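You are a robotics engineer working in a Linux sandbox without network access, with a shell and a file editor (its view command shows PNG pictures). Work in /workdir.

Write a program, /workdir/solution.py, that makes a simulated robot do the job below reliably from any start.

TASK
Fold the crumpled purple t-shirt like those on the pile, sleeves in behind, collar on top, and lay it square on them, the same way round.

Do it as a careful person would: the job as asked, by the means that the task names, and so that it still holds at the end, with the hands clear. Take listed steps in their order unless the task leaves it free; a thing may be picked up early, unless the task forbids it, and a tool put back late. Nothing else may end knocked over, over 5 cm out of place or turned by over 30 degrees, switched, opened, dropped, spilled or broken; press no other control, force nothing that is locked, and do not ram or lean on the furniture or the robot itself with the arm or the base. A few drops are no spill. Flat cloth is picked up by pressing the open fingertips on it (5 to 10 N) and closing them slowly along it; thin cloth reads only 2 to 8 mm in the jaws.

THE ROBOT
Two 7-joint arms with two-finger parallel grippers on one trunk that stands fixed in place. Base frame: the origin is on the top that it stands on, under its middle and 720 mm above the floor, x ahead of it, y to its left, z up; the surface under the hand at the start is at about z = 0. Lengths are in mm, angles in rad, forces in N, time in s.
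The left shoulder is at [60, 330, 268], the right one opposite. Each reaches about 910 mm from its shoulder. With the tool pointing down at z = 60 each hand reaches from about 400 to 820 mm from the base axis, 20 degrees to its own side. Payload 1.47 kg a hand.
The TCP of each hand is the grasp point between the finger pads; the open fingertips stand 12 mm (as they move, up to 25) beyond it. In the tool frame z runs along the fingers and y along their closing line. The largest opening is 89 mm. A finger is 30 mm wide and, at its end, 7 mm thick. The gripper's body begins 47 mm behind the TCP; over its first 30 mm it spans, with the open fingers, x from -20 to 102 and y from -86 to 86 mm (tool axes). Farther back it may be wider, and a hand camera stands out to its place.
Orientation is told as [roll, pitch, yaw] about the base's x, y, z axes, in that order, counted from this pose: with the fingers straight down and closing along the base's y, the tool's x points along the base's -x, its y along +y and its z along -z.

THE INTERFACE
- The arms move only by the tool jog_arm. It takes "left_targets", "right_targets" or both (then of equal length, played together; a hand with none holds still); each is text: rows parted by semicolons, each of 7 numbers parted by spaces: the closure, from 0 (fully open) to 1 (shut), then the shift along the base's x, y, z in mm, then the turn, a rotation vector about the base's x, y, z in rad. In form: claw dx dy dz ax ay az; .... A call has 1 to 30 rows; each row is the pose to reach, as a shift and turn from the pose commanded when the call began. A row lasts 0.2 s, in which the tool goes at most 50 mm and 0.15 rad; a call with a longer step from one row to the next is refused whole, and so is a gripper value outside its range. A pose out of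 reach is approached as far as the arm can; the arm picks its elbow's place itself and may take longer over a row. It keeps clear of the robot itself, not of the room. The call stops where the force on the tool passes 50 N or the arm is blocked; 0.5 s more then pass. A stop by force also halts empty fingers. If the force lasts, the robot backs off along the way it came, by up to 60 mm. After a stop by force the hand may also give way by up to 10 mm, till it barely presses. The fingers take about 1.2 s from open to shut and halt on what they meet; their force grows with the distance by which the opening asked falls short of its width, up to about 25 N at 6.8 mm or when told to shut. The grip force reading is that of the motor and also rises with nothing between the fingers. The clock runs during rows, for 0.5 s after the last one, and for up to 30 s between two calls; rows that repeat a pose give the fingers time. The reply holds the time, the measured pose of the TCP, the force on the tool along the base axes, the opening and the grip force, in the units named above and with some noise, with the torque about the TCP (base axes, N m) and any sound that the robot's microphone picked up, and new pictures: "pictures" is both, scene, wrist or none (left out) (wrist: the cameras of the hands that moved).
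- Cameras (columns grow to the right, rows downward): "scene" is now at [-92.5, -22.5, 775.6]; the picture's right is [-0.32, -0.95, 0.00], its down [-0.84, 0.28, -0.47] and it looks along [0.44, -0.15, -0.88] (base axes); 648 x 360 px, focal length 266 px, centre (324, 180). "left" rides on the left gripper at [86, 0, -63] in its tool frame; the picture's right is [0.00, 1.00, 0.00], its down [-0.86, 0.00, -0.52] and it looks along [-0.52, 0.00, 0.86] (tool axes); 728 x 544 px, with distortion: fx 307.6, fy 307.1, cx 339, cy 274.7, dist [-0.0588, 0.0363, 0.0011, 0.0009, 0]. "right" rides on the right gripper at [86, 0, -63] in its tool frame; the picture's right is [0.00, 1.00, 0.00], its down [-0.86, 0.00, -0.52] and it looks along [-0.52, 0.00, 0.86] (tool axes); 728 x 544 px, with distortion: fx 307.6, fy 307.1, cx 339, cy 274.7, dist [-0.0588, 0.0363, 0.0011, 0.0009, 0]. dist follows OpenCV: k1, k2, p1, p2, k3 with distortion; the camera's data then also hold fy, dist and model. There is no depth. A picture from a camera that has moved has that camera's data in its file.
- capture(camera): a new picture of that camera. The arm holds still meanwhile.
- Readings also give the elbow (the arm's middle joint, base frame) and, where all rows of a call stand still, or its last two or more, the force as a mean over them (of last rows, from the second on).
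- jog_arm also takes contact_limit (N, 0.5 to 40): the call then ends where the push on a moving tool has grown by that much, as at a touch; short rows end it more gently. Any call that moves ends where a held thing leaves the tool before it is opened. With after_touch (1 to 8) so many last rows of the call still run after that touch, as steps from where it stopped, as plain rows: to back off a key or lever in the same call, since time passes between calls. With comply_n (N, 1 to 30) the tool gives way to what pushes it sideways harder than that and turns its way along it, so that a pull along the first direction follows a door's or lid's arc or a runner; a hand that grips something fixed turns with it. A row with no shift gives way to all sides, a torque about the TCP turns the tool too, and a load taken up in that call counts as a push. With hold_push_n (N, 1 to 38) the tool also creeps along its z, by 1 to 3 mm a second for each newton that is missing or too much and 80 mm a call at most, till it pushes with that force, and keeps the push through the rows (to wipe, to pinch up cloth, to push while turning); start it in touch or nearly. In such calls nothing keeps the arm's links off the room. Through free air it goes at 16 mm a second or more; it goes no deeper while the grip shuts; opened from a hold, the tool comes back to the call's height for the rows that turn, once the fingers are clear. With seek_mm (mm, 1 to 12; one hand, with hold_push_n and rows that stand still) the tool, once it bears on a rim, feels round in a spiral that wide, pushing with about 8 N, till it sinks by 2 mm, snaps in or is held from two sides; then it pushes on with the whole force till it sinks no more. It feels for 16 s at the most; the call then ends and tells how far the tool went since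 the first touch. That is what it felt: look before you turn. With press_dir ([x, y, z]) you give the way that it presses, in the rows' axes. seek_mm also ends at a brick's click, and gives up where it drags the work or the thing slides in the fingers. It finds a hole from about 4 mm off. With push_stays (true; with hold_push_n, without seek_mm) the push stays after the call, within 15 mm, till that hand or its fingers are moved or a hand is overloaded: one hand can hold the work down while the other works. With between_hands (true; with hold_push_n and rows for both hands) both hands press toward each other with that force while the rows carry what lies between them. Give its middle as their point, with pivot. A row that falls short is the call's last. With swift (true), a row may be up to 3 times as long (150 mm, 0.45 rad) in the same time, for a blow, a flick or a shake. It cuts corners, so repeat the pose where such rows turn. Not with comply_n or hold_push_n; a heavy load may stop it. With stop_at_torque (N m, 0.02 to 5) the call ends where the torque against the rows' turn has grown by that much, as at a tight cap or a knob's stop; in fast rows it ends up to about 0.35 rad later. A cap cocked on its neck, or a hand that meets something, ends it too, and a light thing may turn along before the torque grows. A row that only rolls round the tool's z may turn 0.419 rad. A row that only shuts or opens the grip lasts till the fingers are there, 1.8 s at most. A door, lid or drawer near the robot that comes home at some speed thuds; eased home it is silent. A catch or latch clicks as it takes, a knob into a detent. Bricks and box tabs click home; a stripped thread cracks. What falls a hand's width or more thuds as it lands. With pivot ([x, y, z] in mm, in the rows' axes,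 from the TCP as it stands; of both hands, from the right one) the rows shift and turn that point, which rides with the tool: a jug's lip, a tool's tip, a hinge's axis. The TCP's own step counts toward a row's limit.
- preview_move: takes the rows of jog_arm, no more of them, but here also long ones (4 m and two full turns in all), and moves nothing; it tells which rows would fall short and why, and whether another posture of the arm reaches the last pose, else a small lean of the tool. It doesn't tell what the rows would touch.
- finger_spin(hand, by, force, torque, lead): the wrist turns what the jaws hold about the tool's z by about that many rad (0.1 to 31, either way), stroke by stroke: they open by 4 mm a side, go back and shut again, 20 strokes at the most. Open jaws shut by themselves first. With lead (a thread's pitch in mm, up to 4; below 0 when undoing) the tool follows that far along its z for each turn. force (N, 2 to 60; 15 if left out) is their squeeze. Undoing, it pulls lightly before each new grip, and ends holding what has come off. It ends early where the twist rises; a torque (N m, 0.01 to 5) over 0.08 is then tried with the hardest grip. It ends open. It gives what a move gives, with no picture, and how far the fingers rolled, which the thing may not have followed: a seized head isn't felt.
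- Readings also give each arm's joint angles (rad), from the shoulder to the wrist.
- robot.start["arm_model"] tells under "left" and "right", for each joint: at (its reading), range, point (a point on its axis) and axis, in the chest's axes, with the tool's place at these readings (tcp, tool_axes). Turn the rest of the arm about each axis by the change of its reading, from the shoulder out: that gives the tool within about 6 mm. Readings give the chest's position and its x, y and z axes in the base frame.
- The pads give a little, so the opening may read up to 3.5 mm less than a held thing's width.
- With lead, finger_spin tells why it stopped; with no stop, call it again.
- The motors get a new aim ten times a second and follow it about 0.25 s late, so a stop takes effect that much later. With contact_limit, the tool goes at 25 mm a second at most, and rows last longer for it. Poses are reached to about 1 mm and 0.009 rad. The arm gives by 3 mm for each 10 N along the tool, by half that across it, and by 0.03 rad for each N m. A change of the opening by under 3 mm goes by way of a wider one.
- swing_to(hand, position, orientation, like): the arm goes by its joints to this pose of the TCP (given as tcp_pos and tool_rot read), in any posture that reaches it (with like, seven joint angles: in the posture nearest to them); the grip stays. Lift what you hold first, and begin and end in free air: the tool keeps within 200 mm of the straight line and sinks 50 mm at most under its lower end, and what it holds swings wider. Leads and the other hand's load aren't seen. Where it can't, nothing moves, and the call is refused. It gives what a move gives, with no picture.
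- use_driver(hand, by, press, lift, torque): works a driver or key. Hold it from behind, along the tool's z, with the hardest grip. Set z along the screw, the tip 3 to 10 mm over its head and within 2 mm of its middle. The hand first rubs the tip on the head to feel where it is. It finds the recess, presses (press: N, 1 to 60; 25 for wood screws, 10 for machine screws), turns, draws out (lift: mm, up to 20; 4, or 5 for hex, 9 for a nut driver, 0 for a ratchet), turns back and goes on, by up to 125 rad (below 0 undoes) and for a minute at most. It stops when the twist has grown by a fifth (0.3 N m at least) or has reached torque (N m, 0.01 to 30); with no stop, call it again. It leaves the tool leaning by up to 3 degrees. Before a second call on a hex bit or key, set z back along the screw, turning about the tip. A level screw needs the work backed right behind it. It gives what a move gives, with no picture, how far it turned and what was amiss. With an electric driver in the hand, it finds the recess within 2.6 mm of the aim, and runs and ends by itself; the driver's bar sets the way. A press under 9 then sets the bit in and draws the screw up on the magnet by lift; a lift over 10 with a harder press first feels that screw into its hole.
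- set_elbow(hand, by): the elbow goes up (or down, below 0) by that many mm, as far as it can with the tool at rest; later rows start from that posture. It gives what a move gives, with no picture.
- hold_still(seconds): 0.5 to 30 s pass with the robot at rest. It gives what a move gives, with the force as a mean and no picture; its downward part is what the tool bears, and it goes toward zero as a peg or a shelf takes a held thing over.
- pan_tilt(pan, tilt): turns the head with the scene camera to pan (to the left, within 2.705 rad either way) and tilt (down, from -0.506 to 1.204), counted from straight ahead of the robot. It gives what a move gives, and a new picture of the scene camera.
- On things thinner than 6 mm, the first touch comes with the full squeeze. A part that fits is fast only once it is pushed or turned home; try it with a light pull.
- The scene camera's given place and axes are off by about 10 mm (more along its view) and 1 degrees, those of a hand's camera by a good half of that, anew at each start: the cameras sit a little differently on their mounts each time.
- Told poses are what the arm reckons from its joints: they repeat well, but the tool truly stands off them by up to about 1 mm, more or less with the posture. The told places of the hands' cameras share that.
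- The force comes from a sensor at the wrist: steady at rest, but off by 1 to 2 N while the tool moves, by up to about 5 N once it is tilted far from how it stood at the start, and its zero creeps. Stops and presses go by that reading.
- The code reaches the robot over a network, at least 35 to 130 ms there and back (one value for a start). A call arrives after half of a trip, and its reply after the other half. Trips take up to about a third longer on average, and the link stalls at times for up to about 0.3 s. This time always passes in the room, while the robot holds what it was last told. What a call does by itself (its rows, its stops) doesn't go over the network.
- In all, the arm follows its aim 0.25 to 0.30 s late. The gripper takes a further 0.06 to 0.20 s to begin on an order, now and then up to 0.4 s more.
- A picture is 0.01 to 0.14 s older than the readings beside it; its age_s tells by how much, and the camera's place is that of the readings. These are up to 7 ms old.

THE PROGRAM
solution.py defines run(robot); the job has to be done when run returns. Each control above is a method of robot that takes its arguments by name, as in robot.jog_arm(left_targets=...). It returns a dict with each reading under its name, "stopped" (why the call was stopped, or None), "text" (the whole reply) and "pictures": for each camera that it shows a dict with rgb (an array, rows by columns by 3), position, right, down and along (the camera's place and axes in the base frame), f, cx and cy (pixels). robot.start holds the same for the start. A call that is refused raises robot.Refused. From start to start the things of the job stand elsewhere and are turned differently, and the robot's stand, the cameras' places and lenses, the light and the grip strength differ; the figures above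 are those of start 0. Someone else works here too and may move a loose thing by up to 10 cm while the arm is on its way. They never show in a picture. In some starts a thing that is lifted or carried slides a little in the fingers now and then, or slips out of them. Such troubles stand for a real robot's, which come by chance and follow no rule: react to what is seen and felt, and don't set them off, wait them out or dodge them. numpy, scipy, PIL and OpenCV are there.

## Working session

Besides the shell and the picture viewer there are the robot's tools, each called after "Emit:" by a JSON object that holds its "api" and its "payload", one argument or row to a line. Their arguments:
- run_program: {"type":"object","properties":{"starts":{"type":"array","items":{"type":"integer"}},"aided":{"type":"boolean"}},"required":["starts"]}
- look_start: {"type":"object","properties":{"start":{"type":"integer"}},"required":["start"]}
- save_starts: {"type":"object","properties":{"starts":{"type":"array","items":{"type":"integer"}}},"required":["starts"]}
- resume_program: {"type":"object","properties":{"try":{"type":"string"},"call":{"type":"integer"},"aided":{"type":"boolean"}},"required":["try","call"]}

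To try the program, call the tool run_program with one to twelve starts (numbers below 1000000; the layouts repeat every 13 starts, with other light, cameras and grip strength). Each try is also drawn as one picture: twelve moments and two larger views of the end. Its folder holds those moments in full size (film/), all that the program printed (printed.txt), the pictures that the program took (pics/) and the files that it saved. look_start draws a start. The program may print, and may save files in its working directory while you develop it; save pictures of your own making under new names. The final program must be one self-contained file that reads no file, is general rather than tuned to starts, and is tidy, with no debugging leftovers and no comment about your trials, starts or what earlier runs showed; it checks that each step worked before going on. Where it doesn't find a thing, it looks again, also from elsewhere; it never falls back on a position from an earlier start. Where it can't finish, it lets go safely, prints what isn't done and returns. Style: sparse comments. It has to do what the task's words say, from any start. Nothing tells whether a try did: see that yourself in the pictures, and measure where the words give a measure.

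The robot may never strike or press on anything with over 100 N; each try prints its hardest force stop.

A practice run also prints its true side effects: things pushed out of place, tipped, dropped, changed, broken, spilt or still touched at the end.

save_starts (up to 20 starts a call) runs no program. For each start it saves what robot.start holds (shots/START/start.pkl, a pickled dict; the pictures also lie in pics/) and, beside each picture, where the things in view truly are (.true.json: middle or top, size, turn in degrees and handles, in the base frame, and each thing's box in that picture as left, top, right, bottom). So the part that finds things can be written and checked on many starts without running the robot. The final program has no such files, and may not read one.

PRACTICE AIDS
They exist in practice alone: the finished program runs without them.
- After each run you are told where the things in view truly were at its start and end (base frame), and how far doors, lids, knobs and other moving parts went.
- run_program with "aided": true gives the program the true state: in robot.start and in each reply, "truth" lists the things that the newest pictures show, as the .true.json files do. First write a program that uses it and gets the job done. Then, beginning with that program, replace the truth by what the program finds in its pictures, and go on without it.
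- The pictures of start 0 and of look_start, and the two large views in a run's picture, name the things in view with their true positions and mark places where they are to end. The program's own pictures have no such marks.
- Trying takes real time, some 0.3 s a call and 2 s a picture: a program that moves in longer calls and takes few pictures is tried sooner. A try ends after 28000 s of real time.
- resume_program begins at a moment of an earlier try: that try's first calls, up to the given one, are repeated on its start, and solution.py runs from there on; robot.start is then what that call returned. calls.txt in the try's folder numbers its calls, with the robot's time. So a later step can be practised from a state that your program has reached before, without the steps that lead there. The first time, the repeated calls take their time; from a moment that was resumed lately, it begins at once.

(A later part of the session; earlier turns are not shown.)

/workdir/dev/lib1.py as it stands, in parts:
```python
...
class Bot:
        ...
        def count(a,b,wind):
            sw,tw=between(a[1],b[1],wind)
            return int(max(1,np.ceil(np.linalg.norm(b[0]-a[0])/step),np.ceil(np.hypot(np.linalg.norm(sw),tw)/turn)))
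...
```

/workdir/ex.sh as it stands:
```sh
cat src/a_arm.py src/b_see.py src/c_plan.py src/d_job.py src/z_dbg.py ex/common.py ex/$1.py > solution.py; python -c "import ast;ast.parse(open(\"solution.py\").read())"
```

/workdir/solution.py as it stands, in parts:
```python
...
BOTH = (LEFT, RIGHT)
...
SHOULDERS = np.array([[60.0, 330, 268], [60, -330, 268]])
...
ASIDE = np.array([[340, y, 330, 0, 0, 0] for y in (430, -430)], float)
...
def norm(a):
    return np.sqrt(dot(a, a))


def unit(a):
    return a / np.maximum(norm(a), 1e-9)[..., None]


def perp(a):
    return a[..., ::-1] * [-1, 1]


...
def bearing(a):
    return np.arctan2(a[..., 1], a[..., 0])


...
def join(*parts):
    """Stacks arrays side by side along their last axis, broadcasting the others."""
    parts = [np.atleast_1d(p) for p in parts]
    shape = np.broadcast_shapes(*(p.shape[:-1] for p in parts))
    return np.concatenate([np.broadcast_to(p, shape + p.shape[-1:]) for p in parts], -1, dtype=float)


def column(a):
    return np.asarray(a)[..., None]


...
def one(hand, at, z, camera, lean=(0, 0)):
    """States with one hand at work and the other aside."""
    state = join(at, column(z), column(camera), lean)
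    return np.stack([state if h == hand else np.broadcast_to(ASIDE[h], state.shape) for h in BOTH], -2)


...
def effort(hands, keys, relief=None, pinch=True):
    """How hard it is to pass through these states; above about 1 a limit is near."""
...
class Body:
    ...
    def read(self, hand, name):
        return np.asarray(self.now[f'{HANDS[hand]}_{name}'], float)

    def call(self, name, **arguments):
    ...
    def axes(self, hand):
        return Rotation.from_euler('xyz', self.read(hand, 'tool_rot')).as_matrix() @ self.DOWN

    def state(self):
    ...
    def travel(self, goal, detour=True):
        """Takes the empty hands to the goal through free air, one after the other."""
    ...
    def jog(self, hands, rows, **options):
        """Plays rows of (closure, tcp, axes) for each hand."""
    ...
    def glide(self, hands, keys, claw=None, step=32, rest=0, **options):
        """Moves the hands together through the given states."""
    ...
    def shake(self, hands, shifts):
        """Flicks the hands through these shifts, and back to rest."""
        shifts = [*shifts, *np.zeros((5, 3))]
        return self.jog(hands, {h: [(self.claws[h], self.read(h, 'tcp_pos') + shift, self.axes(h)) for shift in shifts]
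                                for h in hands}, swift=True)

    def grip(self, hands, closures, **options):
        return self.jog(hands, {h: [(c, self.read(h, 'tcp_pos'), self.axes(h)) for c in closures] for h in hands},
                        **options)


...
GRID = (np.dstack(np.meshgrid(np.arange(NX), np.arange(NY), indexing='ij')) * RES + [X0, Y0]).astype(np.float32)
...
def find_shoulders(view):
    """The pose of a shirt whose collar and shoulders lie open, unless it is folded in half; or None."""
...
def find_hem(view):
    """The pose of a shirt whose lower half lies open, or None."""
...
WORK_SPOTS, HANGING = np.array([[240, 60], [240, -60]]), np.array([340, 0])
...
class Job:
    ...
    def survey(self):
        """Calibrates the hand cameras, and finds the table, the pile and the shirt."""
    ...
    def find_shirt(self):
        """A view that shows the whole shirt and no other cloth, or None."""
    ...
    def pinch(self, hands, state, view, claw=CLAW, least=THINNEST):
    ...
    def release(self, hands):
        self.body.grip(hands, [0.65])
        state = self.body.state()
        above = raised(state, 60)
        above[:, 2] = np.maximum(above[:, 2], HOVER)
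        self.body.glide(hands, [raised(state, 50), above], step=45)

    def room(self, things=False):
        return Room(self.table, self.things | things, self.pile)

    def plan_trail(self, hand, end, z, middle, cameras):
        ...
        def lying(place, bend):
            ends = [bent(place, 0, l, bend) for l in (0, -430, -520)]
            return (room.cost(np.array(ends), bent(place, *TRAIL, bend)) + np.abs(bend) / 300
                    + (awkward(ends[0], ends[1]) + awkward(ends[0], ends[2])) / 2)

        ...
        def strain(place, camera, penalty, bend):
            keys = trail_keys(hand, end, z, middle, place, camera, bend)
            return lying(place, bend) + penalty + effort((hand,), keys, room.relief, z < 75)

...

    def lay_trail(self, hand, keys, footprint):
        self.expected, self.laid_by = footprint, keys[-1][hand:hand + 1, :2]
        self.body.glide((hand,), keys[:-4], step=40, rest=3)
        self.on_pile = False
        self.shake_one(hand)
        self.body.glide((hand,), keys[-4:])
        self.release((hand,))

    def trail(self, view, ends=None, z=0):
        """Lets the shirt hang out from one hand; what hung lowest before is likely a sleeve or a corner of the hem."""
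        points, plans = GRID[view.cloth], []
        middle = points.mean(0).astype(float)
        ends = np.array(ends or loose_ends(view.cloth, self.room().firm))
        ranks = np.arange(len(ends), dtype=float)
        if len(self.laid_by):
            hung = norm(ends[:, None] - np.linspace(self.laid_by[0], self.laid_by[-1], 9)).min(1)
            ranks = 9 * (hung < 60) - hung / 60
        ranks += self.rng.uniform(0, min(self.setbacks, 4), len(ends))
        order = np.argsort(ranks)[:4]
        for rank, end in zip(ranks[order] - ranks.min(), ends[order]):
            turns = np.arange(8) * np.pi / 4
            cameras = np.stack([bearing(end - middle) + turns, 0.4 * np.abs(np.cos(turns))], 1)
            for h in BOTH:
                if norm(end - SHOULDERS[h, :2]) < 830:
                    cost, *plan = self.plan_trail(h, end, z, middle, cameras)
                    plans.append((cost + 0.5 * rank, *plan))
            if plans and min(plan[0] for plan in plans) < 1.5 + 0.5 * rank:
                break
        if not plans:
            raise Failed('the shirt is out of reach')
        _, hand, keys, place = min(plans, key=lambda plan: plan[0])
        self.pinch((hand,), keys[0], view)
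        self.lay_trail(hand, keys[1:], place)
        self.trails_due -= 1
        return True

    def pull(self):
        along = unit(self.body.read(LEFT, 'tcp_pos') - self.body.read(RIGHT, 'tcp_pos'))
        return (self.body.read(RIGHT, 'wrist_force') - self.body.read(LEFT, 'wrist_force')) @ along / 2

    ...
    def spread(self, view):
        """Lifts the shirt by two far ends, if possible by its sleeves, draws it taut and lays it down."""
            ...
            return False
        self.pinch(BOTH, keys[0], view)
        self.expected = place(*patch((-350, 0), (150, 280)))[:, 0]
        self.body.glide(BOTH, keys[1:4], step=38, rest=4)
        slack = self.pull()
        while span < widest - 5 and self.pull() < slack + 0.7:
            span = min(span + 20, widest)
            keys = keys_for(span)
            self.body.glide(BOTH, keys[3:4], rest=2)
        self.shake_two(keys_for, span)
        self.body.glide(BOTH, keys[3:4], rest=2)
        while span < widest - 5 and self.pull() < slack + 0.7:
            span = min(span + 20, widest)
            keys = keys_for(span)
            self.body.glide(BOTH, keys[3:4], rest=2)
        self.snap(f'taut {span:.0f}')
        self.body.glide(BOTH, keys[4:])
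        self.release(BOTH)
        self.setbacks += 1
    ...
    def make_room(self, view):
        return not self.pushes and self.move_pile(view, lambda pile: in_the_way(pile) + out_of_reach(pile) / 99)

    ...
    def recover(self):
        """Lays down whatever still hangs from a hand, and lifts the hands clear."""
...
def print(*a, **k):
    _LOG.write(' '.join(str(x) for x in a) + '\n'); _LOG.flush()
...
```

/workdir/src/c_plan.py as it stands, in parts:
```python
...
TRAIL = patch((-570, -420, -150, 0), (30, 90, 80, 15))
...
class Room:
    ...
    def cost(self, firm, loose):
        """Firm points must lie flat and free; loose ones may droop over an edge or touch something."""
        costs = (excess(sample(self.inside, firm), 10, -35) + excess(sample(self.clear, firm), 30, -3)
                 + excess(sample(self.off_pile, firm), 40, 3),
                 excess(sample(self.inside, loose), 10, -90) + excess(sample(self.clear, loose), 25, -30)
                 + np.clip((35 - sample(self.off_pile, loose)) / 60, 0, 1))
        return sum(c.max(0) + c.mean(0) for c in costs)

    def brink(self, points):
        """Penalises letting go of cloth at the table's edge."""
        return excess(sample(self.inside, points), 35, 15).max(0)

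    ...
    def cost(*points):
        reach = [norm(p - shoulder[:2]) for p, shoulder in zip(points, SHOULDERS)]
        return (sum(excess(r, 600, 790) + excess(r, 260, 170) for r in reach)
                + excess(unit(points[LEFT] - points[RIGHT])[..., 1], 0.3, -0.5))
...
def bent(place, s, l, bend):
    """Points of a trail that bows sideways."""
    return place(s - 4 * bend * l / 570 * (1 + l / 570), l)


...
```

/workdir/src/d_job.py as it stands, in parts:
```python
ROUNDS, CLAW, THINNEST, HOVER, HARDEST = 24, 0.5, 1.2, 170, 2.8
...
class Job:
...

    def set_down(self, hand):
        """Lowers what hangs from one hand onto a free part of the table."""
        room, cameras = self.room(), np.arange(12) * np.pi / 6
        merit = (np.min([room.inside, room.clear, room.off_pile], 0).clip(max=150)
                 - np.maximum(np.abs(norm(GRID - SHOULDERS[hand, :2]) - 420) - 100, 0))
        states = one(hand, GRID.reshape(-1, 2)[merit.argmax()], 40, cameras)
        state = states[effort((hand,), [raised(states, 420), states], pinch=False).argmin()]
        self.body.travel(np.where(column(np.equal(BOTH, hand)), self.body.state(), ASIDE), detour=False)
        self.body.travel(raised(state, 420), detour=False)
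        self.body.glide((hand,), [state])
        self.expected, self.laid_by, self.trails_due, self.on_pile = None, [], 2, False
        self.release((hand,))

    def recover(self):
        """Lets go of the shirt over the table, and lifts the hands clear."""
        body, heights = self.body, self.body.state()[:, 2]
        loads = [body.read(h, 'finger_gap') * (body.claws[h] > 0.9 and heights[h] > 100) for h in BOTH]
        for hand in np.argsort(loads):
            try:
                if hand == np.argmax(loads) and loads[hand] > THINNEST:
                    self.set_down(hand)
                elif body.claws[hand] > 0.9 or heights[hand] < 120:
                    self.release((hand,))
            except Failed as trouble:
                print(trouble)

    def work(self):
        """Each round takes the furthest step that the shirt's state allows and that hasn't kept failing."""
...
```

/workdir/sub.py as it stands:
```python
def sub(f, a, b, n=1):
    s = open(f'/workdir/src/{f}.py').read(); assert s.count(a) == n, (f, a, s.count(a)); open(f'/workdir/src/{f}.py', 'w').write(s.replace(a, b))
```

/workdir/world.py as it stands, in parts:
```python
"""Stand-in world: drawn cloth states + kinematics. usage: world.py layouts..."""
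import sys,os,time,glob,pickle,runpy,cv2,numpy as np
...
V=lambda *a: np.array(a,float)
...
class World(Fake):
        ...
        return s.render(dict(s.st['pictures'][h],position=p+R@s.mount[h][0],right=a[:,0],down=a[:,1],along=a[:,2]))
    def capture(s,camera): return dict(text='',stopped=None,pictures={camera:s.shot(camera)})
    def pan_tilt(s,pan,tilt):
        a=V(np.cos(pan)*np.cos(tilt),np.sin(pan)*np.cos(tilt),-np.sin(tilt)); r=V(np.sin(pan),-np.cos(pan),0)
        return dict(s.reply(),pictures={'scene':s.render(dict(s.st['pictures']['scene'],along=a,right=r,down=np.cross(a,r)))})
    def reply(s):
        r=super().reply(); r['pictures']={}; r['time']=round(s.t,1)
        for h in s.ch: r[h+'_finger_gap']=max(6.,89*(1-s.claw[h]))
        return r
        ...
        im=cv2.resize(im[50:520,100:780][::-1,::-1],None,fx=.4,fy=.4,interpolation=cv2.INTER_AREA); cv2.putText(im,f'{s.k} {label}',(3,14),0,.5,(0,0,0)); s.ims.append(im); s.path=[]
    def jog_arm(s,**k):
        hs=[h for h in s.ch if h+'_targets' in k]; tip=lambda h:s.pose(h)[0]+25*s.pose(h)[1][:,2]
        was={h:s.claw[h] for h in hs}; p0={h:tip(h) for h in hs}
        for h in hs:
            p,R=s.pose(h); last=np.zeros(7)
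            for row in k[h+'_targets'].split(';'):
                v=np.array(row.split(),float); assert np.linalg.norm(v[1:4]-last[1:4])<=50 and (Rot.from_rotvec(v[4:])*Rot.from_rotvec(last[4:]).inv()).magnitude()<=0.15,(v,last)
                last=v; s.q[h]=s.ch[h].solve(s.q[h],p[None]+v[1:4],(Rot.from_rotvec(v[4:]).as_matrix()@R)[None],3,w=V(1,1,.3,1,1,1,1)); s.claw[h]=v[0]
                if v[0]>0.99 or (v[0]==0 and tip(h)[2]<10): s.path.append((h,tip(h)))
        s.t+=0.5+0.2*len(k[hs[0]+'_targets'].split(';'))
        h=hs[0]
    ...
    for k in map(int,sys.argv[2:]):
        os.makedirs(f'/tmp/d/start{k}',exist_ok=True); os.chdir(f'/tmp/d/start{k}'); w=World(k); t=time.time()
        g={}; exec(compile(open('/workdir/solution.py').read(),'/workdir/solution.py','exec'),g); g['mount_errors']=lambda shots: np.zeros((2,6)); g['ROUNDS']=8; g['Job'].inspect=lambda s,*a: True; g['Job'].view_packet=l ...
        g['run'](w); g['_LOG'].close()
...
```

```bash
cd /workdir && python - <<'E'
from sub import sub
sub('d_job', """    def lay_trail(self, hand, keys, footprint):
        self.expected, self.laid_by = footprint, keys[-1][hand:hand + 1, :2]
        self.body.glide((hand,), keys[:-4], step=40, rest=3)
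        self.on_pile = False
        self.body.glide((hand,), keys[-4:])
        self.release((hand,))

""", "")
sub('d_job', """        _, hand, keys, place = min(plans, key=lambda plan: plan[0])
        self.pinch((hand,), keys[0], view)
        self.lay_trail(hand, keys[1:], place)
""", """        _, hand, keys, footprint = min(plans, key=lambda plan: plan[0])
        self.pinch((hand,), keys[0], view)
        self.expected, self.laid_by = footprint, keys[-1][hand:hand + 1, :2]
        self.body.glide((hand,), keys[1:4], step=40, rest=3)
        self.on_pile = False
        self.body.shake((hand,), perp(unit(keys[3][hand, :2] - SHOULDERS[hand, :2])))
        self.body.glide((hand,), keys[4:])
        self.release((hand,))
""")
sub('d_job', "effort((hand,), keys, room.relief, z < 75)", "effort((hand,), keys, room.relief)")
sub('d_job', """            ends = [bent(place, 0, l, bend) for l in (0, -430, -520)]
            return (room.cost(np.array(ends), bent(place, *TRAIL, bend)) + np.abs(bend) / 300
""", """            ends = np.array([bent(place, 0, l, bend) for l in (0, -430, -520)])
            return (room.cost(ends, bent(place, *TRAIL, bend)) + room.brink(ends) + np.abs(bend) / 300
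""")
sub('a_arm', """    def grip(self, hands, closures, **options):""", """    def shake(self, hands, direction):
        shifts = np.outer([55, -55] * 4 + [0] * 5, [*direction, 0])
        return self.jog(hands, {h: [(1, self.read(h, 'tcp_pos') + shift, self.axes(h)) for shift in shifts]
                                for h in hands}, swift=True)

    def grip(self, hands, closures, **options):""")
E
sed -n '/^def trail_keys/,/^def lay_keys/p' src/c_plan.py
cat > ex/e5.py <<'E'

def snap(self, label):
    self.body.call('capture', camera='scene')
    print('SNAP', label)
def extra(self, keys_for, span, widest):
    at = self.body.state()[:, :2].mean(0)
    self.body.call('pan_tilt', pan=float(bearing(at - [-92, 0])), tilt=0.9); print(f'SNAP two {span:.0f}')
    s = self.body.state(); self.body.shake(BOTH, perp(unit(s[0, :2] - s[1, :2])))
    self.body.glide(BOTH, keys_for(span)[3:4], rest=2); snap(self, 'two wag')
    if self.rng.random() < 0.5:
        while span < widest - 5 and self.pull() < 3.5:
            span = min(span + 15, widest)
            self.body.glide(BOTH, keys_for(span)[3:4], rest=2)
        snap(self, f'pull {span:.0f}')
    return keys_for(span)
Job.extra = extra
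def work(self):
    self.survey(); self.rng = np.random.default_rng(int(_os.getcwd().split('start')[1]))
    while self.body.now['time'] < 620:
        try:
            view = self.find_shirt()
            if view is None: break
            find_shoulders(view), find_hem(view)
            self.setbacks = min(self.setbacks, 2)
            self.make_room(view) or self.spread(view) or self.trail(view)
        except Failed as trouble:
            print(trouble); self.recover()
    view = self.find_shirt()
    if view: find_shoulders(view), find_hem(view)
Job.work = work
E
sh ex.sh e5; python - <<'E'
s=open('solution.py').read()
old="""            self.body.glide(BOTH, keys[3:4], rest=2)
        self.body.glide(BOTH, keys[4:])"""
assert s.count(old)==1
open('solution.py','w').write(s.replace(old,"""            self.body.glide(BOTH, keys[3:4], rest=2)
        keys = self.extra(keys_for, span, widest)
        self.body.glide(BOTH, keys[4:])"""))
E
python - <<'E'
from sub import sub
s=open('world.py').read()
s=s.replace("""    def jog_arm(s,**k):
""","""    def jog_arm(s,**k):
        if k.get('swift'): return s.reply()
""",1).replace("def capture(s,camera): return dict(","def capture(s,camera): return s.pan_tilt(0,1) if camera=='scene' else dict(")
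open('world.py','w').write(s)
E
python - <<'E'
import sys,os
import world as W, numpy as np
os.chdir('/tmp/d/start3'); w=W.World(3)
g={}; exec(compile(open('/workdir/solution.py').read().replace('< 620','< 230'),'/workdir/solution.py','exec'),g); g['mount_errors']=lambda shots: np.zeros((2,6))
sh=g['Body'].shake; n=[0]
def bad(s,hands,d):
    n[0]+=1
    if n[0] in (2,3): raise g['Failed']('injected')
    return sh(s,hands,d)
g['Body'].shake=bad
g['run'](w); g['_LOG'].close(); L=open('log.txt').read().split('\n'); print('\n'.join(l[:150] for i,l in enumerate(L) if l[:1]!='#' or any('injected' in x for x in L[i-11:i])))
E
```

```text
def trail_keys(hand, end, z, middle, place, camera, bend):
    """One hand lifts the shirt by an end until it hangs free, and lays it down in a line."""
    def key(at, z):
        swung = wrap(bearing(at - SHOULDERS[hand, :2]) - bearing(end - SHOULDERS[hand, :2]))
        return one(hand, at, z, camera + swung)
    return ([key(end, z), key((end + middle) / 2, max(z, 200)), key(middle, 600)]
            + [key(bent(place, 0, l, bend), z) for l, z in ((-570, 600), (-560, 540), (-370, 355), (-185, 185), (0, 18))])


def lay_keys(ends, middle, span, length, relief, place, way, *cameras, heap=0, short=0):
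VIEW find_shirt 30.7 38.7 1
find_shoulders None
find_hem None
dock (np.float32(1.4155374), [(0, np.float64(-75.0)), (1, np.float64(-60.0))])
DID make_room 38.7 71.7 
VIEW find_shirt 71.7 79.7 1
find_shoulders None
find_hem None
search 0.83 ground 0.00 [ 246. -165.] -97 [4.38 0.   0.  ]
search 0.60 ground 0.19 [312. 386.] 80 [1.24 0.   0.  ]
DID trail 79.7 99.5 
VIEW find_shirt 99.5 109.5 1
find_shoulders None
find_hem None
search 3.10 ground 0.03 [529.  25.] -15 [60.    1.   -1.57 -1.57]
why 
why 
SNAP two 545
injected
#87 swing_to real 0 t=132.9 L [247.5, 381.6, 459.9] g6.0 F[0.0, 0.0, 0.0] q3=-0.07 q7=-0.45 R [275.1, -213.9, 407.4] g6.0 F[0.0, 0.0, 0.0] q3=-0.00 q7
#88 swing_to real 0 t=134.9 L [247.5, 381.6, 459.9] g6.0 F[0.0, 0.0, 0.0] q3=-0.07 q7=-0.45 R [340.0, -430.0, 355.0] g6.0 F[0.0, 0.0, 0.0] q3=0.00 q7=
#89 swing_to real 0 t=136.9 L [247.5, 381.6, 459.9] g6.0 F[0.0, 0.0, 0.0] q3=-0.07 q7=-0.45 R [339.7, -429.9, 565.0] g6.0 F[0.0, 0.0, 0.0] q3=0.00 q7=
#90 swing_to real 0 t=138.9 L [247.5, 381.6, 459.9] g6.0 F[0.0, 0.0, 0.0] q3=-0.07 q7=-0.45 R [323.8, -424.3, 747.7] g6.0 F[0.0, 0.0, 0.0] q3=0.00 q7=
#91 swing_to real 0 t=140.9 L [310.6, 183.4, 468.3] g6.0 F[0.0, 0.0, 0.0] q3=0.00 q7=0.33 R [323.8, -424.3, 747.7] g6.0 F[0.0, 0.0, 0.0] q3=0.00 q7=-0
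#92 swing_to real 0 t=142.9 L [150.8, -45.6, 476.7] g6.0 F[0.0, 0.0, 0.0] q3=0.00 q7=1.23 R [323.8, -424.3, 747.7] g6.0 F[0.0, 0.0, 0.0] q3=0.00 q7=-0
#93 swing_to real 0 t=144.9 L [-198.2, -75.2, 484.8] g6.0 F[0.0, 0.0, 0.0] q3=0.00 q7=2.14 R [323.8, -424.3, 747.7] g6.0 F[0.0, 0.0, 0.0] q3=0.00 q7=-
#94 jog_arm real 0 t=148.2 L [-200.0, -78.0, 65.0] g6.0 F[0.0, 0.0, 0.0] q3=0.00 q7=2.14 R [323.8, -424.3, 747.7] g6.0 F[0.0, 0.0, 0.0] q3=0.00 q7=-0.
#95 jog_arm real 0 t=148.9 L [-200.0, -78.0, 65.0] g31.15 F[0.0, 0.0, 0.0] q3=0.00 q7=2.14 R [323.8, -424.3, 747.7] g6.0 F[0.0, 0.0, 0.0] q3=0.00 q7=-
#96 jog_arm real 0 t=150.2 L [-200.0, -78.0, 195.0] g31.15 F[0.0, 0.0, 0.0] q3=0.00 q7=2.14 R [323.8, -424.3, 747.7] g6.0 F[0.0, 0.0, 0.0] q3=0.00 q7=
#97 jog_arm real 0 t=150.9 L [-200.0, -78.0, 195.0] g31.15 F[0.0, 0.0, 0.0] q3=0.00 q7=2.14 R [323.8, -424.3, 747.7] g31.15 F[0.0, 0.0, 0.0] q3=0.00 q
a move fell short
VIEW find_shirt 152.0 166.0 1
find_shoulders None
find_hem None
search 11.39 ground 0.20 [ 240. -160.] -99 [2.37 0.   0.  ]
why 0:strain0=8.2(q7 -1.8) 1:strain0=8.7(q7 -1.8) 2:strain0=6.4(q7 -1.8)
search 30.66 ground 0.20 [ 226. -157.] -102 [2.37 0.   0.  ]
why 0:strain1=10.4(q7 -0.0) 1:strain1=12.7(q7 -0.0) 2:strain1=27.6(q7 -0.0) 3:clash=2.1 3:strain1=1.9(q7 -0.0) 4:clash=1.6 4:strain1=0.6(q7 -0.0)
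search 8.10 ground 0.21 [ 250. -165.] -97 [3.17 0.28 0.  ]
why 0:strain0=5.5(q7 -2.4) 0:tilt0=1.0 1:strain0=3.4(q7 -2.4) 2:strain0=4.8(q7 -2.4)
search 30.29 ground 0.20 [ 240. -157.] -100 [5.53 0.   0.  ]
why 0:clash=2.3 0:strain1=3.3(q7 2.2) 1:clash=0.8 1:strain1=12.3(q7 2.2) 2:strain1=27.6(q7 2.2) 3:clash=2.5 3:strain1=1.9(q7 2.2) 4:clash=1.8 4:strain
search 6.45 ground 0.19 [ 242. -160.] -99 [2.97 0.28 0.  ]
why 0:strain0=2.1(q7 -2.2) 0:tilt0=0.7 1:strain0=2.6(q7 -2.2) 2:strain0=5.3(q7 -2.2)
search 30.30 ground 0.22 [ 297. -238.] -101 [  5.33   0.   110.  ]
why 0:strain1=4.9(q7 2.4) 1:strain1=12.5(q7 2.4) 2:strain1=27.6(q7 2.4)
search 11.49 ground 0.20 [160. 543.] 107 [6.76 0.28 0.  ]
why 0:strain0=8.9(q7 2.4) 0:tilt0=0.8 1:strain0=5.3(q7 2.4) 2:strain0=6.9(q7 2.4) 6:strain0=0.8(q7 2.4)
search 31.08 ground 0.21 [ 241. -162.] -99 [5.98 0.   0.  ]
why 0:clash=3.5 0:strain1=18.7(q7 1.9) 1:strain1=22.4(q7 1.9) 2:strain1=27.6(q7 1.9) 3:clash=2.7 3:strain1=1.7(q7 1.9) 4:clash=1.5 4:strain1=0.5(q7 1.
injected
#116 swing_to real 0 t=184.0 L [324.3, 401.9, 624.2] g6.0 F[0.0, 0.0, 0.0] q3=-0.37 q7=-1.86 R [340.0, -430.0, 355.0] g31.15 F[0.0, 0.0, 0.0] q3=0.00 
#117 swing_to real 0 t=186.0 L [354.1, 151.9, 577.8] g6.0 F[0.0, 0.0, 0.0] q3=-0.00 q7=-0.70 R [340.0, -430.0, 355.0] g31.15 F[0.0, 0.0, 0.0] q3=0.00 
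#118 swing_to real 0 t=188.0 L [153.6, -72.1, 531.4] g6.0 F[0.0, 0.0, 0.0] q3=-0.00 q7=0.73 R [340.0, -430.0, 355.0] g31.15 F[0.0, 0.0, 0.0] q3=0.00 q
#119 swing_to real 0 t=190.0 L [-198.2, -75.2, 484.8] g6.0 F[0.0, 0.0, 0.0] q3=0.00 q7=2.14 R [340.0, -430.0, 355.0] g31.15 F[0.0, 0.0, 0.0] q3=0.00 q
#120 swing_to real 0 t=192.0 L [-198.2, -75.2, 484.8] g6.0 F[0.0, 0.0, 0.0] q3=0.00 q7=2.14 R [339.7, -429.9, 565.0] g31.15 F[0.0, 0.0, 0.0] q3=0.00 q
#121 swing_to real 0 t=194.0 L [-198.2, -75.2, 484.8] g6.0 F[0.0, 0.0, 0.0] q3=0.00 q7=2.14 R [323.8, -424.3, 747.7] g31.15 F[0.0, 0.0, 0.0] q3=0.00 q
#122 jog_arm real 0 t=197.3 L [-200.0, -78.0, 65.0] g6.0 F[0.0, 0.0, 0.0] q3=0.00 q7=2.14 R [323.8, -424.3, 747.7] g31.15 F[0.0, 0.0, 0.0] q3=0.00 q7=
#123 jog_arm real 0 t=198.0 L [-200.0, -78.0, 65.0] g31.15 F[0.0, 0.0, 0.0] q3=0.00 q7=2.14 R [323.8, -424.3, 747.7] g31.15 F[0.0, 0.0, 0.0] q3=0.00 q
#124 jog_arm real 0 t=199.3 L [-200.0, -78.0, 195.0] g31.15 F[0.0, 0.0, 0.0] q3=0.00 q7=2.14 R [323.8, -424.3, 747.7] g31.15 F[0.0, 0.0, 0.0] q3=0.00 
#125 swing_to real 0 t=201.3 L [168.3, -77.5, 248.3] g31.15 F[0.0, 0.0, 0.0] q3=-0.00 q7=1.31 R [323.8, -424.3, 747.7] g31.15 F[0.0, 0.0, 0.0] q3=0.00
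#126 swing_to real 0 t=203.3 L [378.2, 162.7, 301.7] g31.15 F[0.0, 0.0, 0.0] q3=-0.00 q7=0.48 R [323.8, -424.3, 747.7] g31.15 F[0.0, 0.0, 0.0] q3=0.00
VIEW find_shirt 199.3 213.3 1
find_shoulders None
find_hem None
search 13.09 ground 0.34 [ 245. -157.] -99 [2.31 0.   0.  ]
why 0:strain0=8.2(q7 -1.8) 1:strain0=9.7(q7 -1.8) 2:strain0=7.0(q7 -1.8)
search 32.21 ground 0.33 [ 233. -161.] -100 [2.31 0.   0.  ]
why 0:strain1=10.4(q7 0.0) 1:strain1=12.8(q7 0.0) 2:strain1=23.4(q7 0.0) 3:clash=2.8 3:strain1=1.7(q7 0.0) 4:clash=1.7 4:strain1=0.5(q7 0.0)
search 6.14 ground 0.33 [ 247. -161.] -98 [3.08 0.28 0.  ]
why 0:strain0=2.4(q7 -2.5) 1:strain0=1.5(q7 -2.5) 2:strain0=5.0(q7 -2.5)
search 25.69 ground 0.26 [309. 389.] 99 [   5.44    0.   -110.  ]
why 0:clash=0.6 0:strain1=1.9(q7 2.2) 1:strain1=9.4(q7 2.2) 2:strain1=23.4(q7 2.2)
search 6.73 ground 0.33 [ 245. -162.] -98 [2.52 0.   0.  ]
why 0:strain0=4.7(q7 -2.5) 0:tilt0=0.7 1:strain0=3.4(q7 -2.5) 2:strain0=5.0(q7 -2.5)
search 26.15 ground 0.30 [312. 389.] 97 [   5.66    0.   -110.  ]
why 0:clash=2.4 0:strain1=8.3(q7 2.1) 1:strain1=14.4(q7 2.1) 2:strain1=23.4(q7 2.1)
search 6.72 ground 0.31 [ 243. -160.] -98 [2.87 0.28 0.  ]
why 0:strain0=0.5(q7 -2.3) 1:strain0=2.1(q7 -2.3) 2:strain0=5.5(q7 -2.3)
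search 25.82 ground 0.31 [ 243. -165.] -98 [5.23 0.   0.  ]
why 0:strain1=3.2(q7 2.5) 1:strain1=8.8(q7 2.5) 2:strain1=23.4(q7 2.5) 3:clash=3.1 3:strain1=1.5(q7 2.5) 4:clash=1.7 4:strain1=0.5(q7 2.5)
DID trail 213.3 237.8 
VIEW find_shirt 237.8 243.8 1
find_shoulders None
find_hem None
cpu 14.792409556
```

```bash
cd /workdir && python - <<'E'
s=open('src/d_job.py').read()
a=s.index("    def set_down(self, hand):"); b=s.index("    def work(self):")
s=s[:a]+'''    def set_down(self, hand):
        """Lowers what hangs from one hand onto a free part of the table."""
        room, cameras = self.room(), np.arange(12) * np.pi / 6
        merit = np.min([room.inside, room.clear, room.off_pile], 0).clip(max=170) - norm(GRID - HANGING) / 2
        keys = np.array([one(hand, GRID.reshape(-1, 2)[merit.argmax()], z, cameras) for z in (480, 40)])
        above, state = keys[:, effort((hand,), keys, pinch=False).argmin()]
        self.body.travel(np.where(column(np.equal(BOTH, hand)), self.body.state(), ASIDE), detour=False)
        self.body.travel(above, detour=False)
        self.body.glide((hand,), [state])
        self.expected, self.laid_by, self.trails_due, self.on_pile = None, [], 2, False
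        self.release((hand,))

    def recover(self):
        """Lets go of the shirt over the table, and lifts the hands clear."""
        body, heights = self.body, self.body.state()[:, 2]
        loads = [body.read(h, 'finger_gap') * (body.claws[h] > 0.9 and heights[h] > 100) for h in BOTH]
        order = np.argsort(loads)
        for hand in order:
            try:
                if hand == order[-1] and loads[hand] > THINNEST:
                    self.set_down(hand)
                elif body.claws[hand] > 0.9 or heights[hand] < 120:
                    self.release((hand,))
            except Failed as trouble:
                print(trouble)

'''+s[b:]
open('src/d_job.py','w').write(s)
E
cat > mke5.sh <<'F'
sh ex.sh e5; python - <<'E'
s=open('solution.py').read()
old="""            self.body.glide(BOTH, keys[3:4], rest=2)
        self.body.glide(BOTH, keys[4:])"""
assert s.count(old)==1
open('solution.py','w').write(s.replace(old,"""            self.body.glide(BOTH, keys[3:4], rest=2)
        keys = self.extra(keys_for, span, widest)
        self.body.glide(BOTH, keys[4:])"""))
E
F
sh mke5.sh
cat > trecov.py <<'E'
import sys,os
import world as W, numpy as np
for k in map(int,sys.argv[1:]):
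    os.chdir(f'/tmp/d/start{k}'); w=W.World(k)
    g={}; exec(compile(open('/workdir/solution.py').read().replace('< 620','< 260'),'/workdir/solution.py','exec'),g); g['mount_errors']=lambda shots: np.zeros((2,6))
    sh=g['Body'].shake; n=[0]
    def bad(s,hands,d):
        n[0]+=1
        if n[0] in (2,3): raise g['Failed']('injected')
        return sh(s,hands,d)
    g['Body'].shake=bad
    g['run'](w); g['_LOG'].close(); L=open('log.txt').read().split('\n')
    import re
    print('\n'.join(re.sub(r' F\[.*?\] q3=\S+','',l)[:150] for i,l in enumerate(L) if l[:1]!='#' and not l.startswith(('find_','why','VIEW','search','dock')) or any('injected' in x for x in L[max(i-9,0):i])))
E
python trecov.py 3 0
```

```text
DID make_room 38.7 71.7 
DID trail 79.7 99.5 
SNAP two 545
injected
#87 jog_arm real 0 t=131.6 L [247.5, 381.6, 459.9] g31.15 q7=-0.45 R [107.0, -143.3, 459.8] g6.0 q7=1.37 
#88 jog_arm real 0 t=132.7 L [247.5, 381.6, 519.9] g31.15 q7=-0.45 R [107.0, -143.3, 459.8] g6.0 q7=1.37 
#89 swing_to real 0 t=134.7 L [340.0, 430.0, 355.0] g31.15 q7=-0.34 R [107.0, -143.3, 459.8] g6.0 q7=1.37 
#90 swing_to real 0 t=136.7 L [340.0, 430.0, 355.0] g31.15 q7=-0.34 R [258.0, -82.0, 505.0] g6.0 q7=0.90 
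#91 jog_arm real 0 t=140.0 L [340.0, 430.0, 355.0] g31.15 q7=-0.34 R [258.0, -82.0, 65.0] g6.0 q7=0.90 
Traceback (most recent call last):
  File "/workdir/solution.py", line 1533, in work
    self.make_room(view) or self.spread(view) or self.trail(view)
                            ~~~~~~~~~~~^^^^^^
  File "/workdir/solution.py", line 1472, in g
    t = s.body.now['time']; r = f(s, *a, **k)
                                ~^^^^^^^^^^^^
  File "/workdir/solution.py", line 1139, in spread
    keys = self.extra(keys_for, span, widest)
  File "/workdir/solution.py", line 1516, in extra
    s = self.body.state(); self.body.shake(BOTH, perp(unit(s[0, :2] - s[1, :2])))
                           ~~~~~~~~~~~~~~~^^^^^^^^^^^^^^^^^^^^^^^^^^^^^^^^^^^^^^^
  File "/workdir/trecov.py", line 9, in bad
    if n[0] in (2,3): raise g['Failed']('injected')
                      ^^^^^^^^^^^^^^^^^^^^^^^^^^^^^
Failed: injected

During handling of the above exception, another exception occurred:

Traceback (most recent call last):
  File "/workdir/solution.py", line 1437, in run
    try: _run(SPY)
         ~~~~^^^^^
  File "/workdir/solution.py", line 1401, in run
    stage()
    ~~~~~^^
  File "/workdir/solution.py", line 1535, in work
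    print(trouble); self.recover()
                    ~~~~~~~~~~~~^^
  File "/workdir/solution.py", line 1360, in recover
    self.set_down(hand)
    ~~~~~~~~~~~~~^^^^^^
  File "/workdir/solution.py", line 1350, in set_down
    self.release((hand,))
    ~~~~~~~~~~~~^^^^^^^^^
  File "/workdir/solution.py", line 1018, in release
    self.body.grip(hands, [0.65])
    ~~~~~~~~~~~~~~^^^^^^^^^^^^^^^
  File "/workdir/solution.py", line 294, in grip
    return self.jog(hands, {h: [(c, self.read(h, 'tcp_pos'), self.axes(h)) for c in closures] for h in hands},
           ~~~~~~~~^^^^^^^^^^^^^^^^^^^^^^^^^^^^^^^^^^^^^^^^^^^^^^^^^^^^^^^^^^^^^^^^^^^^^^^^^^^^^^^^^^^^^^^^^^^
  File "/workdir/solution.py", line 264, in jog
    reply = self.call('jog_arm', **targets, **options)
  File "/workdir/solution.py", line 208, in call
    reply = getattr(self.robot, name)(**arguments)
  File "/workdir/solution.py", line 1417, in f
    try: l = getattr(s.r, name)(**k)
             ~~~~~~~~~~~~~~~~~~^^^^^
  File "/workdir/world.py", line 81, in jog_arm
    A=[p for hh,p in s.path if hh==h]; d=G.unit(next((A[-1]-a)[:2] for a in A[::-1] if G.norm((A[-1]-a)[:2])>70)); at=np.mean([tip(x)[:2] for x in hs]
                                                ~~~~^^^^^^^^^^^^^^^^^^^^^^^^^^^^^^^^^^^^^^^^^^^^^^^^^^^^^^^^^^^^
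StopIteration

cpu 6.564977379

DID trail 34.7 56.1 
SNAP two 545
injected
#57 jog_arm real 0 t=84.2 L [419.7, 200.5, 460.0] g31.15 q7=0.65 R [542.0, -330.3, 459.9] g6.0 q7=-0.23 
#58 jog_arm real 0 t=85.3 L [419.6, 200.5, 520.0] g31.15 q7=0.61 R [542.0, -330.3, 459.9] g6.0 q7=-0.23 
#59 swing_to real 0 t=87.3 L [340.0, 430.0, 355.0] g31.15 q7=-0.34 R [542.0, -330.3, 459.9] g6.0 q7=-0.23 
#60 swing_to real 0 t=89.3 L [340.0, 430.0, 355.0] g31.15 q7=-0.34 R [467.7, -155.9, 482.5] g6.0 q7=0.29 
#61 swing_to real 0 t=91.3 L [340.0, 430.0, 355.0] g31.15 q7=-0.34 R [340.0, -38.0, 505.0] g6.0 q7=0.81 
#62 jog_arm real 0 t=94.6 L [340.0, 430.0, 355.0] g31.15 q7=-0.34 R [340.0, -38.0, 65.0] g6.0 q7=0.81 
Traceback (most recent call last):
  File "/workdir/solution.py", line 1533, in work
    self.make_room(view) or self.spread(view) or self.trail(view)
                            ~~~~~~~~~~~^^^^^^
  File "/workdir/solution.py", line 1472, in g
    t = s.body.now['time']; r = f(s, *a, **k)
                                ~^^^^^^^^^^^^
  File "/workdir/solution.py", line 1139, in spread
    keys = self.extra(keys_for, span, widest)
  File "/workdir/solution.py", line 1516, in extra
    s = self.body.state(); self.body.shake(BOTH, perp(unit(s[0, :2] - s[1, :2])))
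                           ~~~~~~~~~~~~~~~^^^^^^^^^^^^^^^^^^^^^^^^^^^^^^^^^^^^^^^
  File "/workdir/trecov.py", line 9, in bad
    if n[0] in (2,3): raise g['Failed']('injected')
                      ^^^^^^^^^^^^^^^^^^^^^^^^^^^^^
Failed: injected

During handling of the above exception, another exception occurred:

Traceback (most recent call last):
  File "/workdir/solution.py", line 1437, in run
    try: _run(SPY)
         ~~~~^^^^^
  File "/workdir/solution.py", line 1401, in run
    stage()
    ~~~~~^^
  File "/workdir/solution.py", line 1535, in work
    print(trouble); self.recover()
                    ~~~~~~~~~~~~^^
  File "/workdir/solution.py", line 1360, in recover
    self.set_down(hand)
    ~~~~~~~~~~~~~^^^^^^
  File "/workdir/solution.py", line 1350, in set_down
    self.release((hand,))
    ~~~~~~~~~~~~^^^^^^^^^
  File "/workdir/solution.py", line 1018, in release
    self.body.grip(hands, [0.65])
    ~~~~~~~~~~~~~~^^^^^^^^^^^^^^^
  File "/workdir/solution.py", line 294, in grip
    return self.jog(hands, {h: [(c, self.read(h, 'tcp_pos'), self.axes(h)) for c in closures] for h in hands},
           ~~~~~~~~^^^^^^^^^^^^^^^^^^^^^^^^^^^^^^^^^^^^^^^^^^^^^^^^^^^^^^^^^^^^^^^^^^^^^^^^^^^^^^^^^^^^^^^^^^^
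  File "/workdir/solution.py", line 264, in jog
    reply = self.call('jog_arm', **targets, **options)
  File "/workdir/solution.py", line 208, in call
    reply = getattr(self.robot, name)(**arguments)
  File "/workdir/solution.py", line 1417, in f
    try: l = getattr(s.r, name)(**k)
             ~~~~~~~~~~~~~~~~~~^^^^^
  File "/workdir/world.py", line 81, in jog_arm
    A=[p for hh,p in s.path if hh==h]; d=G.unit(next((A[-1]-a)[:2] for a in A[::-1] if G.norm((A[-1]-a)[:2])>70)); at=np.mean([tip(x)[:2] for x in hs]
                                                ~~~~^^^^^^^^^^^^^^^^^^^^^^^^^^^^^^^^^^^^^^^^^^^^^^^^^^^^^^^^^^^^
StopIteration

cpu 12.386072357
```

```bash
cd /workdir && python - <<'E'
s=open('world.py').read()
s=s.replace("d=G.unit(next((A[-1]-a)[:2] for a in A[::-1] if G.norm((A[-1]-a)[:2])>70));","A=[A[-1]+V(0,400*np.sign(-A[-1][1]),0)]+A if not any(G.norm((A[-1]-a)[:2])>70 for a in A) else A; d=G.unit(next((A[-1]-a)[:2] for a in A[::-1] if G.norm((A[-1]-a)[:2])>70));")
open('world.py','w').write(s)
E
python trecov.py 3 | grep -v '^#'
```

```text
DID make_room 38.7 71.7 
DID trail 79.7 99.5 
SNAP two 545
injected
injected
DID trail 182.2 202.8 
DID trail 208.8 233.1 
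SNAP two 545
SNAP two wag
DID spread 239.1 265.5 
cpu 13.864908365
```

Emit:
{"api": "run_program", "payload": {
  "starts": [107,120,133,146,127,140,153,166,104,105,106,112],
  "aided": true
}}

```text
start 107: the program ran to its end; ended at 691 s after 312 calls; force stops 0; side effects: none; picture: runs/029_start107/film.png
truly, at the start (base frame, mm): purple t-shirt middle [162.0, -144.0, 24.0], its own corners (two of the hem, then the upper outer ends) [[209.0, -94.0, 1.0], [191.0, -112.0, 2.0], [108.0, -128.0, 1.0], [287.0, -185.0, 1.0]], the middle of its top edge [155.0, -211.0, 2.0], 21% lying open; folded purple t-shirt middle [427.0, 75.0, 31.0], turned 136.0 degrees; folded purple t-shirt middle [432.0, 75.0, 10.0], turned 134.0 degrees
truly, at the end (base frame, mm): purple t-shirt middle [275.0, 137.0, 13.0], its own corners (two of the hem, then the upper outer ends) [[312.0, 216.0, 28.0], [269.0, 352.0, 2.0], [418.0, 290.0, 1.0], [252.0, -144.0, 1.0]], the middle of its top edge [276.0, 84.0, 9.0], 40% lying open

start 120: the program ran to its end; ended at 602 s after 274 calls; force stops 0; side effects: merch tee on the floor; picture: runs/029_start120/film.png
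truly, at the start (base frame, mm): purple t-shirt middle [162.0, -144.0, 24.0], its own corners (two of the hem, then the upper outer ends) [[209.0, -94.0, 1.0], [191.0, -112.0, 2.0], [108.0, -128.0, 1.0], [287.0, -185.0, 1.0]], the middle of its top edge [155.0, -211.0, 2.0], 21% lying open; folded purple t-shirt middle [427.0, 75.0, 31.0], turned 136.0 degrees; folded purple t-shirt middle [432.0, 75.0, 10.0], turned 134.0 degrees
truly, at the end (base frame, mm): purple t-shirt middle [281.0, -529.0, -697.0], its own corners (two of the hem, then the upper outer ends) [[126.0, -496.0, -715.0], [76.0, -367.0, -652.0], [385.0, -422.0, -704.0], [317.0, -703.0, -717.0]], the middle of its top edge [387.0, -508.0, -718.0], 37% lying open

start 133: the program ran to its end; ended at 698 s after 319 calls; force stops 0; side effects: none; picture: runs/029_start133/film.png
truly, at the start (base frame, mm): purple t-shirt middle [162.0, -144.0, 24.0], its own corners (two of the hem, then the upper outer ends) [[209.0, -94.0, 1.0], [191.0, -112.0, 2.0], [108.0, -128.0, 1.0], [287.0, -185.0, 1.0]], the middle of its top edge [155.0, -211.0, 2.0], 21% lying open; folded purple t-shirt middle [427.0, 75.0, 31.0], turned 136.0 degrees; folded purple t-shirt middle [432.0, 75.0, 10.0], turned 134.0 degrees
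truly, at the end (base frame, mm): purple t-shirt middle [242.0, 125.0, 15.0], its own corners (two of the hem, then the upper outer ends) [[263.0, -148.0, 8.0], [191.0, 50.0, 15.0], [280.0, 397.0, 14.0], [237.0, -25.0, 1.0]], the middle of its top edge [209.0, 192.0, 2.0], 39% lying open

start 146: the program ran to its end; ended at 711 s after 336 calls; force stops 0; side effects: none; picture: runs/029_start146/film.png
truly, at the start (base frame, mm): purple t-shirt middle [162.0, -144.0, 24.0], its own corners (two of the hem, then the upper outer ends) [[209.0, -94.0, 1.0], [191.0, -112.0, 2.0], [108.0, -128.0, 1.0], [287.0, -185.0, 1.0]], the middle of its top edge [155.0, -211.0, 2.0], 21% lying open; folded purple t-shirt middle [427.0, 75.0, 31.0], turned 136.0 degrees; folded purple t-shirt middle [432.0, 75.0, 10.0], turned 134.0 degrees
truly, at the end (base frame, mm): purple t-shirt middle [364.0, 90.0, 21.0], its own corners (two of the hem, then the upper outer ends) [[163.0, 52.0, 8.0], [411.0, -182.0, -23.0], [192.0, 45.0, 6.0], [447.0, 318.0, -6.0]], the middle of its top edge [394.0, 240.0, 2.0], 45% lying open

start 127: the program ran to its end; ended at 717 s after 318 calls; force stops 0; side effects: none; picture: runs/029_start127/film.png
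truly, at the start (base frame, mm): purple t-shirt middle [144.0, -153.0, 24.0], its own corners (two of the hem, then the upper outer ends) [[201.0, -115.0, 1.0], [180.0, -128.0, 2.0], [95.0, -126.0, 1.0], [258.0, -221.0, 1.0]], the middle of its top edge [123.0, -218.0, 2.0], 21% lying open; folded purple t-shirt middle [427.0, 5.0, 31.0], turned 136.0 degrees; folded purple t-shirt middle [432.0, 4.0, 10.0], turned 134.0 degrees
truly, at the end (base frame, mm): purple t-shirt middle [421.0, -35.0, 37.0], its own corners (two of the hem, then the upper outer ends) [[351.0, 130.0, 5.0], [518.0, 171.0, -23.0], [298.0, -22.0, 1.0], [328.0, -161.0, 1.0]], the middle of its top edge [454.0, -196.0, -31.0], 39% lying open

start 140: the program ran to its end; ended at 688 s after 316 calls; force stops 0; side effects: none; picture: runs/029_start140/film.png
truly, at the start (base frame, mm): purple t-shirt middle [144.0, -153.0, 24.0], its own corners (two of the hem, then the upper outer ends) [[201.0, -115.0, 1.0], [180.0, -128.0, 2.0], [95.0, -126.0, 1.0], [258.0, -221.0, 1.0]], the middle of its top edge [123.0, -218.0, 2.0], 21% lying open; folded purple t-shirt middle [427.0, 5.0, 31.0], turned 136.0 degrees; folded purple t-shirt middle [432.0, 4.0, 10.0], turned 134.0 degrees
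truly, at the end (base frame, mm): purple t-shirt middle [280.0, 12.0, 13.0], its own corners (two of the hem, then the upper outer ends) [[302.0, 283.0, 4.0], [317.0, 61.0, 2.0], [318.0, -234.0, 1.0], [285.0, 145.0, 3.0]], the middle of its top edge [207.0, -89.0, 2.0], 38% lying open

start 153: the program ran to its end; ended at 699 s after 333 calls; force stops 0; side effects: none; picture: runs/029_start153/film.png
truly, at the start (base frame, mm): purple t-shirt middle [144.0, -153.0, 24.0], its own corners (two of the hem, then the upper outer ends) [[201.0, -115.0, 1.0], [180.0, -128.0, 2.0], [95.0, -126.0, 1.0], [258.0, -221.0, 1.0]], the middle of its top edge [123.0, -218.0, 2.0], 21% lying open; folded purple t-shirt middle [427.0, 5.0, 31.0], turned 136.0 degrees; folded purple t-shirt middle [432.0, 4.0, 10.0], turned 134.0 degrees
truly, at the end (base frame, mm): purple t-shirt middle [407.0, 26.0, 28.0], its own corners (two of the hem, then the upper outer ends) [[436.0, -208.0, -31.0], [305.0, -29.0, 48.0], [483.0, 217.0, -95.0], [316.0, -96.0, 1.0]], the middle of its top edge [379.0, 128.0, 2.0], 39% lying open

start 166: the program ran to its end; ended at 683 s after 316 calls; force stops 0; side effects: none; picture: runs/029_start166/film.png
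truly, at the start (base frame, mm): purple t-shirt middle [144.0, -153.0, 24.0], its own corners (two of the hem, then the upper outer ends) [[201.0, -115.0, 1.0], [180.0, -128.0, 2.0], [95.0, -126.0, 1.0], [258.0, -221.0, 1.0]], the middle of its top edge [123.0, -218.0, 2.0], 21% lying open; folded purple t-shirt middle [427.0, 5.0, 31.0], turned 136.0 degrees; folded purple t-shirt middle [432.0, 4.0, 10.0], turned 134.0 degrees
truly, at the end (base frame, mm): purple t-shirt middle [277.0, 18.0, 16.0], its own corners (two of the hem, then the upper outer ends) [[321.0, 307.0, 14.0], [216.0, 113.0, 2.0], [301.0, -212.0, 5.0], [266.0, 22.0, 1.0]], the middle of its top edge [299.0, -150.0, 31.0], 32% lying open

start 104: the program ran to its end; ended at 661 s after 272 calls; force stops 0; side effects: none; picture: runs/029_start104/film.png
truly, at the start (base frame, mm): purple t-shirt middle [333.0, -56.0, 24.0], its own corners (two of the hem, then the upper outer ends) [[333.0, 13.0, 1.0], [332.0, -13.0, 2.0], [282.0, -81.0, 1.0], [453.0, 0.0, 1.0]], the middle of its top edge [374.0, -110.0, 2.0], 20% lying open; folded purple t-shirt middle [349.0, 256.0, 31.0], turned -179.0 degrees; folded purple t-shirt middle [352.0, 258.0, 10.0], turned 179.0 degrees
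truly, at the end (base frame, mm): purple t-shirt middle [361.0, -105.0, 13.0], its own corners (two of the hem, then the upper outer ends) [[231.0, -13.0, 2.0], [190.0, 42.0, 2.0], [442.0, -192.0, 16.0], [518.0, -102.0, -71.0]], the middle of its top edge [435.0, -284.0, 18.0], 43% lying open; folded purple t-shirt middle [349.0, 256.0, 31.0], turned -179.0 degrees; folded purple t-shirt middle [352.0, 258.0, 10.0], turned 179.0 degrees

start 105: the program ran to its end; ended at 649 s after 291 calls; force stops 0; side effects: none; picture: runs/029_start105/film.png
truly, at the start (base frame, mm): purple t-shirt middle [394.0, -85.0, 24.0], its own corners (two of the hem, then the upper outer ends) [[364.0, -22.0, 1.0], [374.0, -46.0, 2.0], [359.0, -129.0, 1.0], [477.0, 18.0, 1.0]], the middle of its top edge [454.0, -115.0, 2.0], 20% lying open; folded purple t-shirt middle [449.0, 256.0, 31.0], turned -179.0 degrees; folded purple t-shirt middle [452.0, 259.0, 10.0], turned 179.0 degrees
truly, at the end (base frame, mm): purple t-shirt middle [315.0, -118.0, 7.0], its own corners (two of the hem, then the upper outer ends) [[256.0, -407.0, -12.0], [441.0, -139.0, 14.0], [265.0, 117.0, 24.0], [534.0, -227.0, 6.0]], the middle of its top edge [399.0, 32.0, 2.0], 57% lying open; folded purple t-shirt middle [449.0, 256.0, 31.0], turned -179.0 degrees; folded purple t-shirt middle [452.0, 259.0, 10.0], turned 179.0 degrees

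start 106: the program ran to its end; ended at 632 s after 280 calls; force stops 0; side effects: none; picture: runs/029_start106/film.png
truly, at the start (base frame, mm): purple t-shirt middle [458.0, 153.0, 24.0], its own corners (two of the hem, then the upper outer ends) [[424.0, 213.0, 1.0], [436.0, 191.0, 2.0], [426.0, 107.0, 1.0], [534.0, 262.0, 1.0]], the middle of its top edge [520.0, 127.0, 2.0], 21% lying open; folded purple t-shirt middle [278.0, 427.0, 31.0], turned -134.0 degrees; folded purple t-shirt middle [279.0, 432.0, 10.0], turned -136.0 degrees
truly, at the end (base frame, mm): purple t-shirt middle [414.0, 128.0, 5.0], its own corners (two of the hem, then the upper outer ends) [[515.0, 420.0, 15.0], [493.0, 110.0, 1.0], [155.0, -22.0, 7.0], [666.0, 85.0, 13.0]], the middle of its top edge [430.0, -63.0, 2.0], 70% lying open; folded purple t-shirt middle [278.0, 427.0, 31.0], turned -134.0 degrees; folded purple t-shirt middle [279.0, 432.0, 10.0], turned -136.0 degrees

start 112: the program ran to its end; ended at 677 s after 304 calls; force stops 0; side effects: none; picture: runs/029_start112/film.png
truly, at the start (base frame, mm): purple t-shirt middle [308.0, -290.0, 24.0], its own corners (two of the hem, then the upper outer ends) [[345.0, -232.0, 1.0], [330.0, -253.0, 2.0], [252.0, -284.0, 1.0], [439.0, -306.0, 1.0]], the middle of its top edge [314.0, -357.0, 2.0], 20% lying open; folded purple t-shirt middle [569.0, -66.0, 31.0], turned 136.0 degrees; folded purple t-shirt middle [573.0, -67.0, 10.0], turned 134.0 degrees
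truly, at the end (base frame, mm): purple t-shirt middle [377.0, -242.0, 3.0], its own corners (two of the hem, then the upper outer ends) [[434.0, 42.0, 2.0], [354.0, -187.0, 2.0], [468.0, -414.0, -119.0], [142.0, -153.0, 8.0]], the middle of its top edge [276.0, -405.0, 2.0], 61% lying open
```

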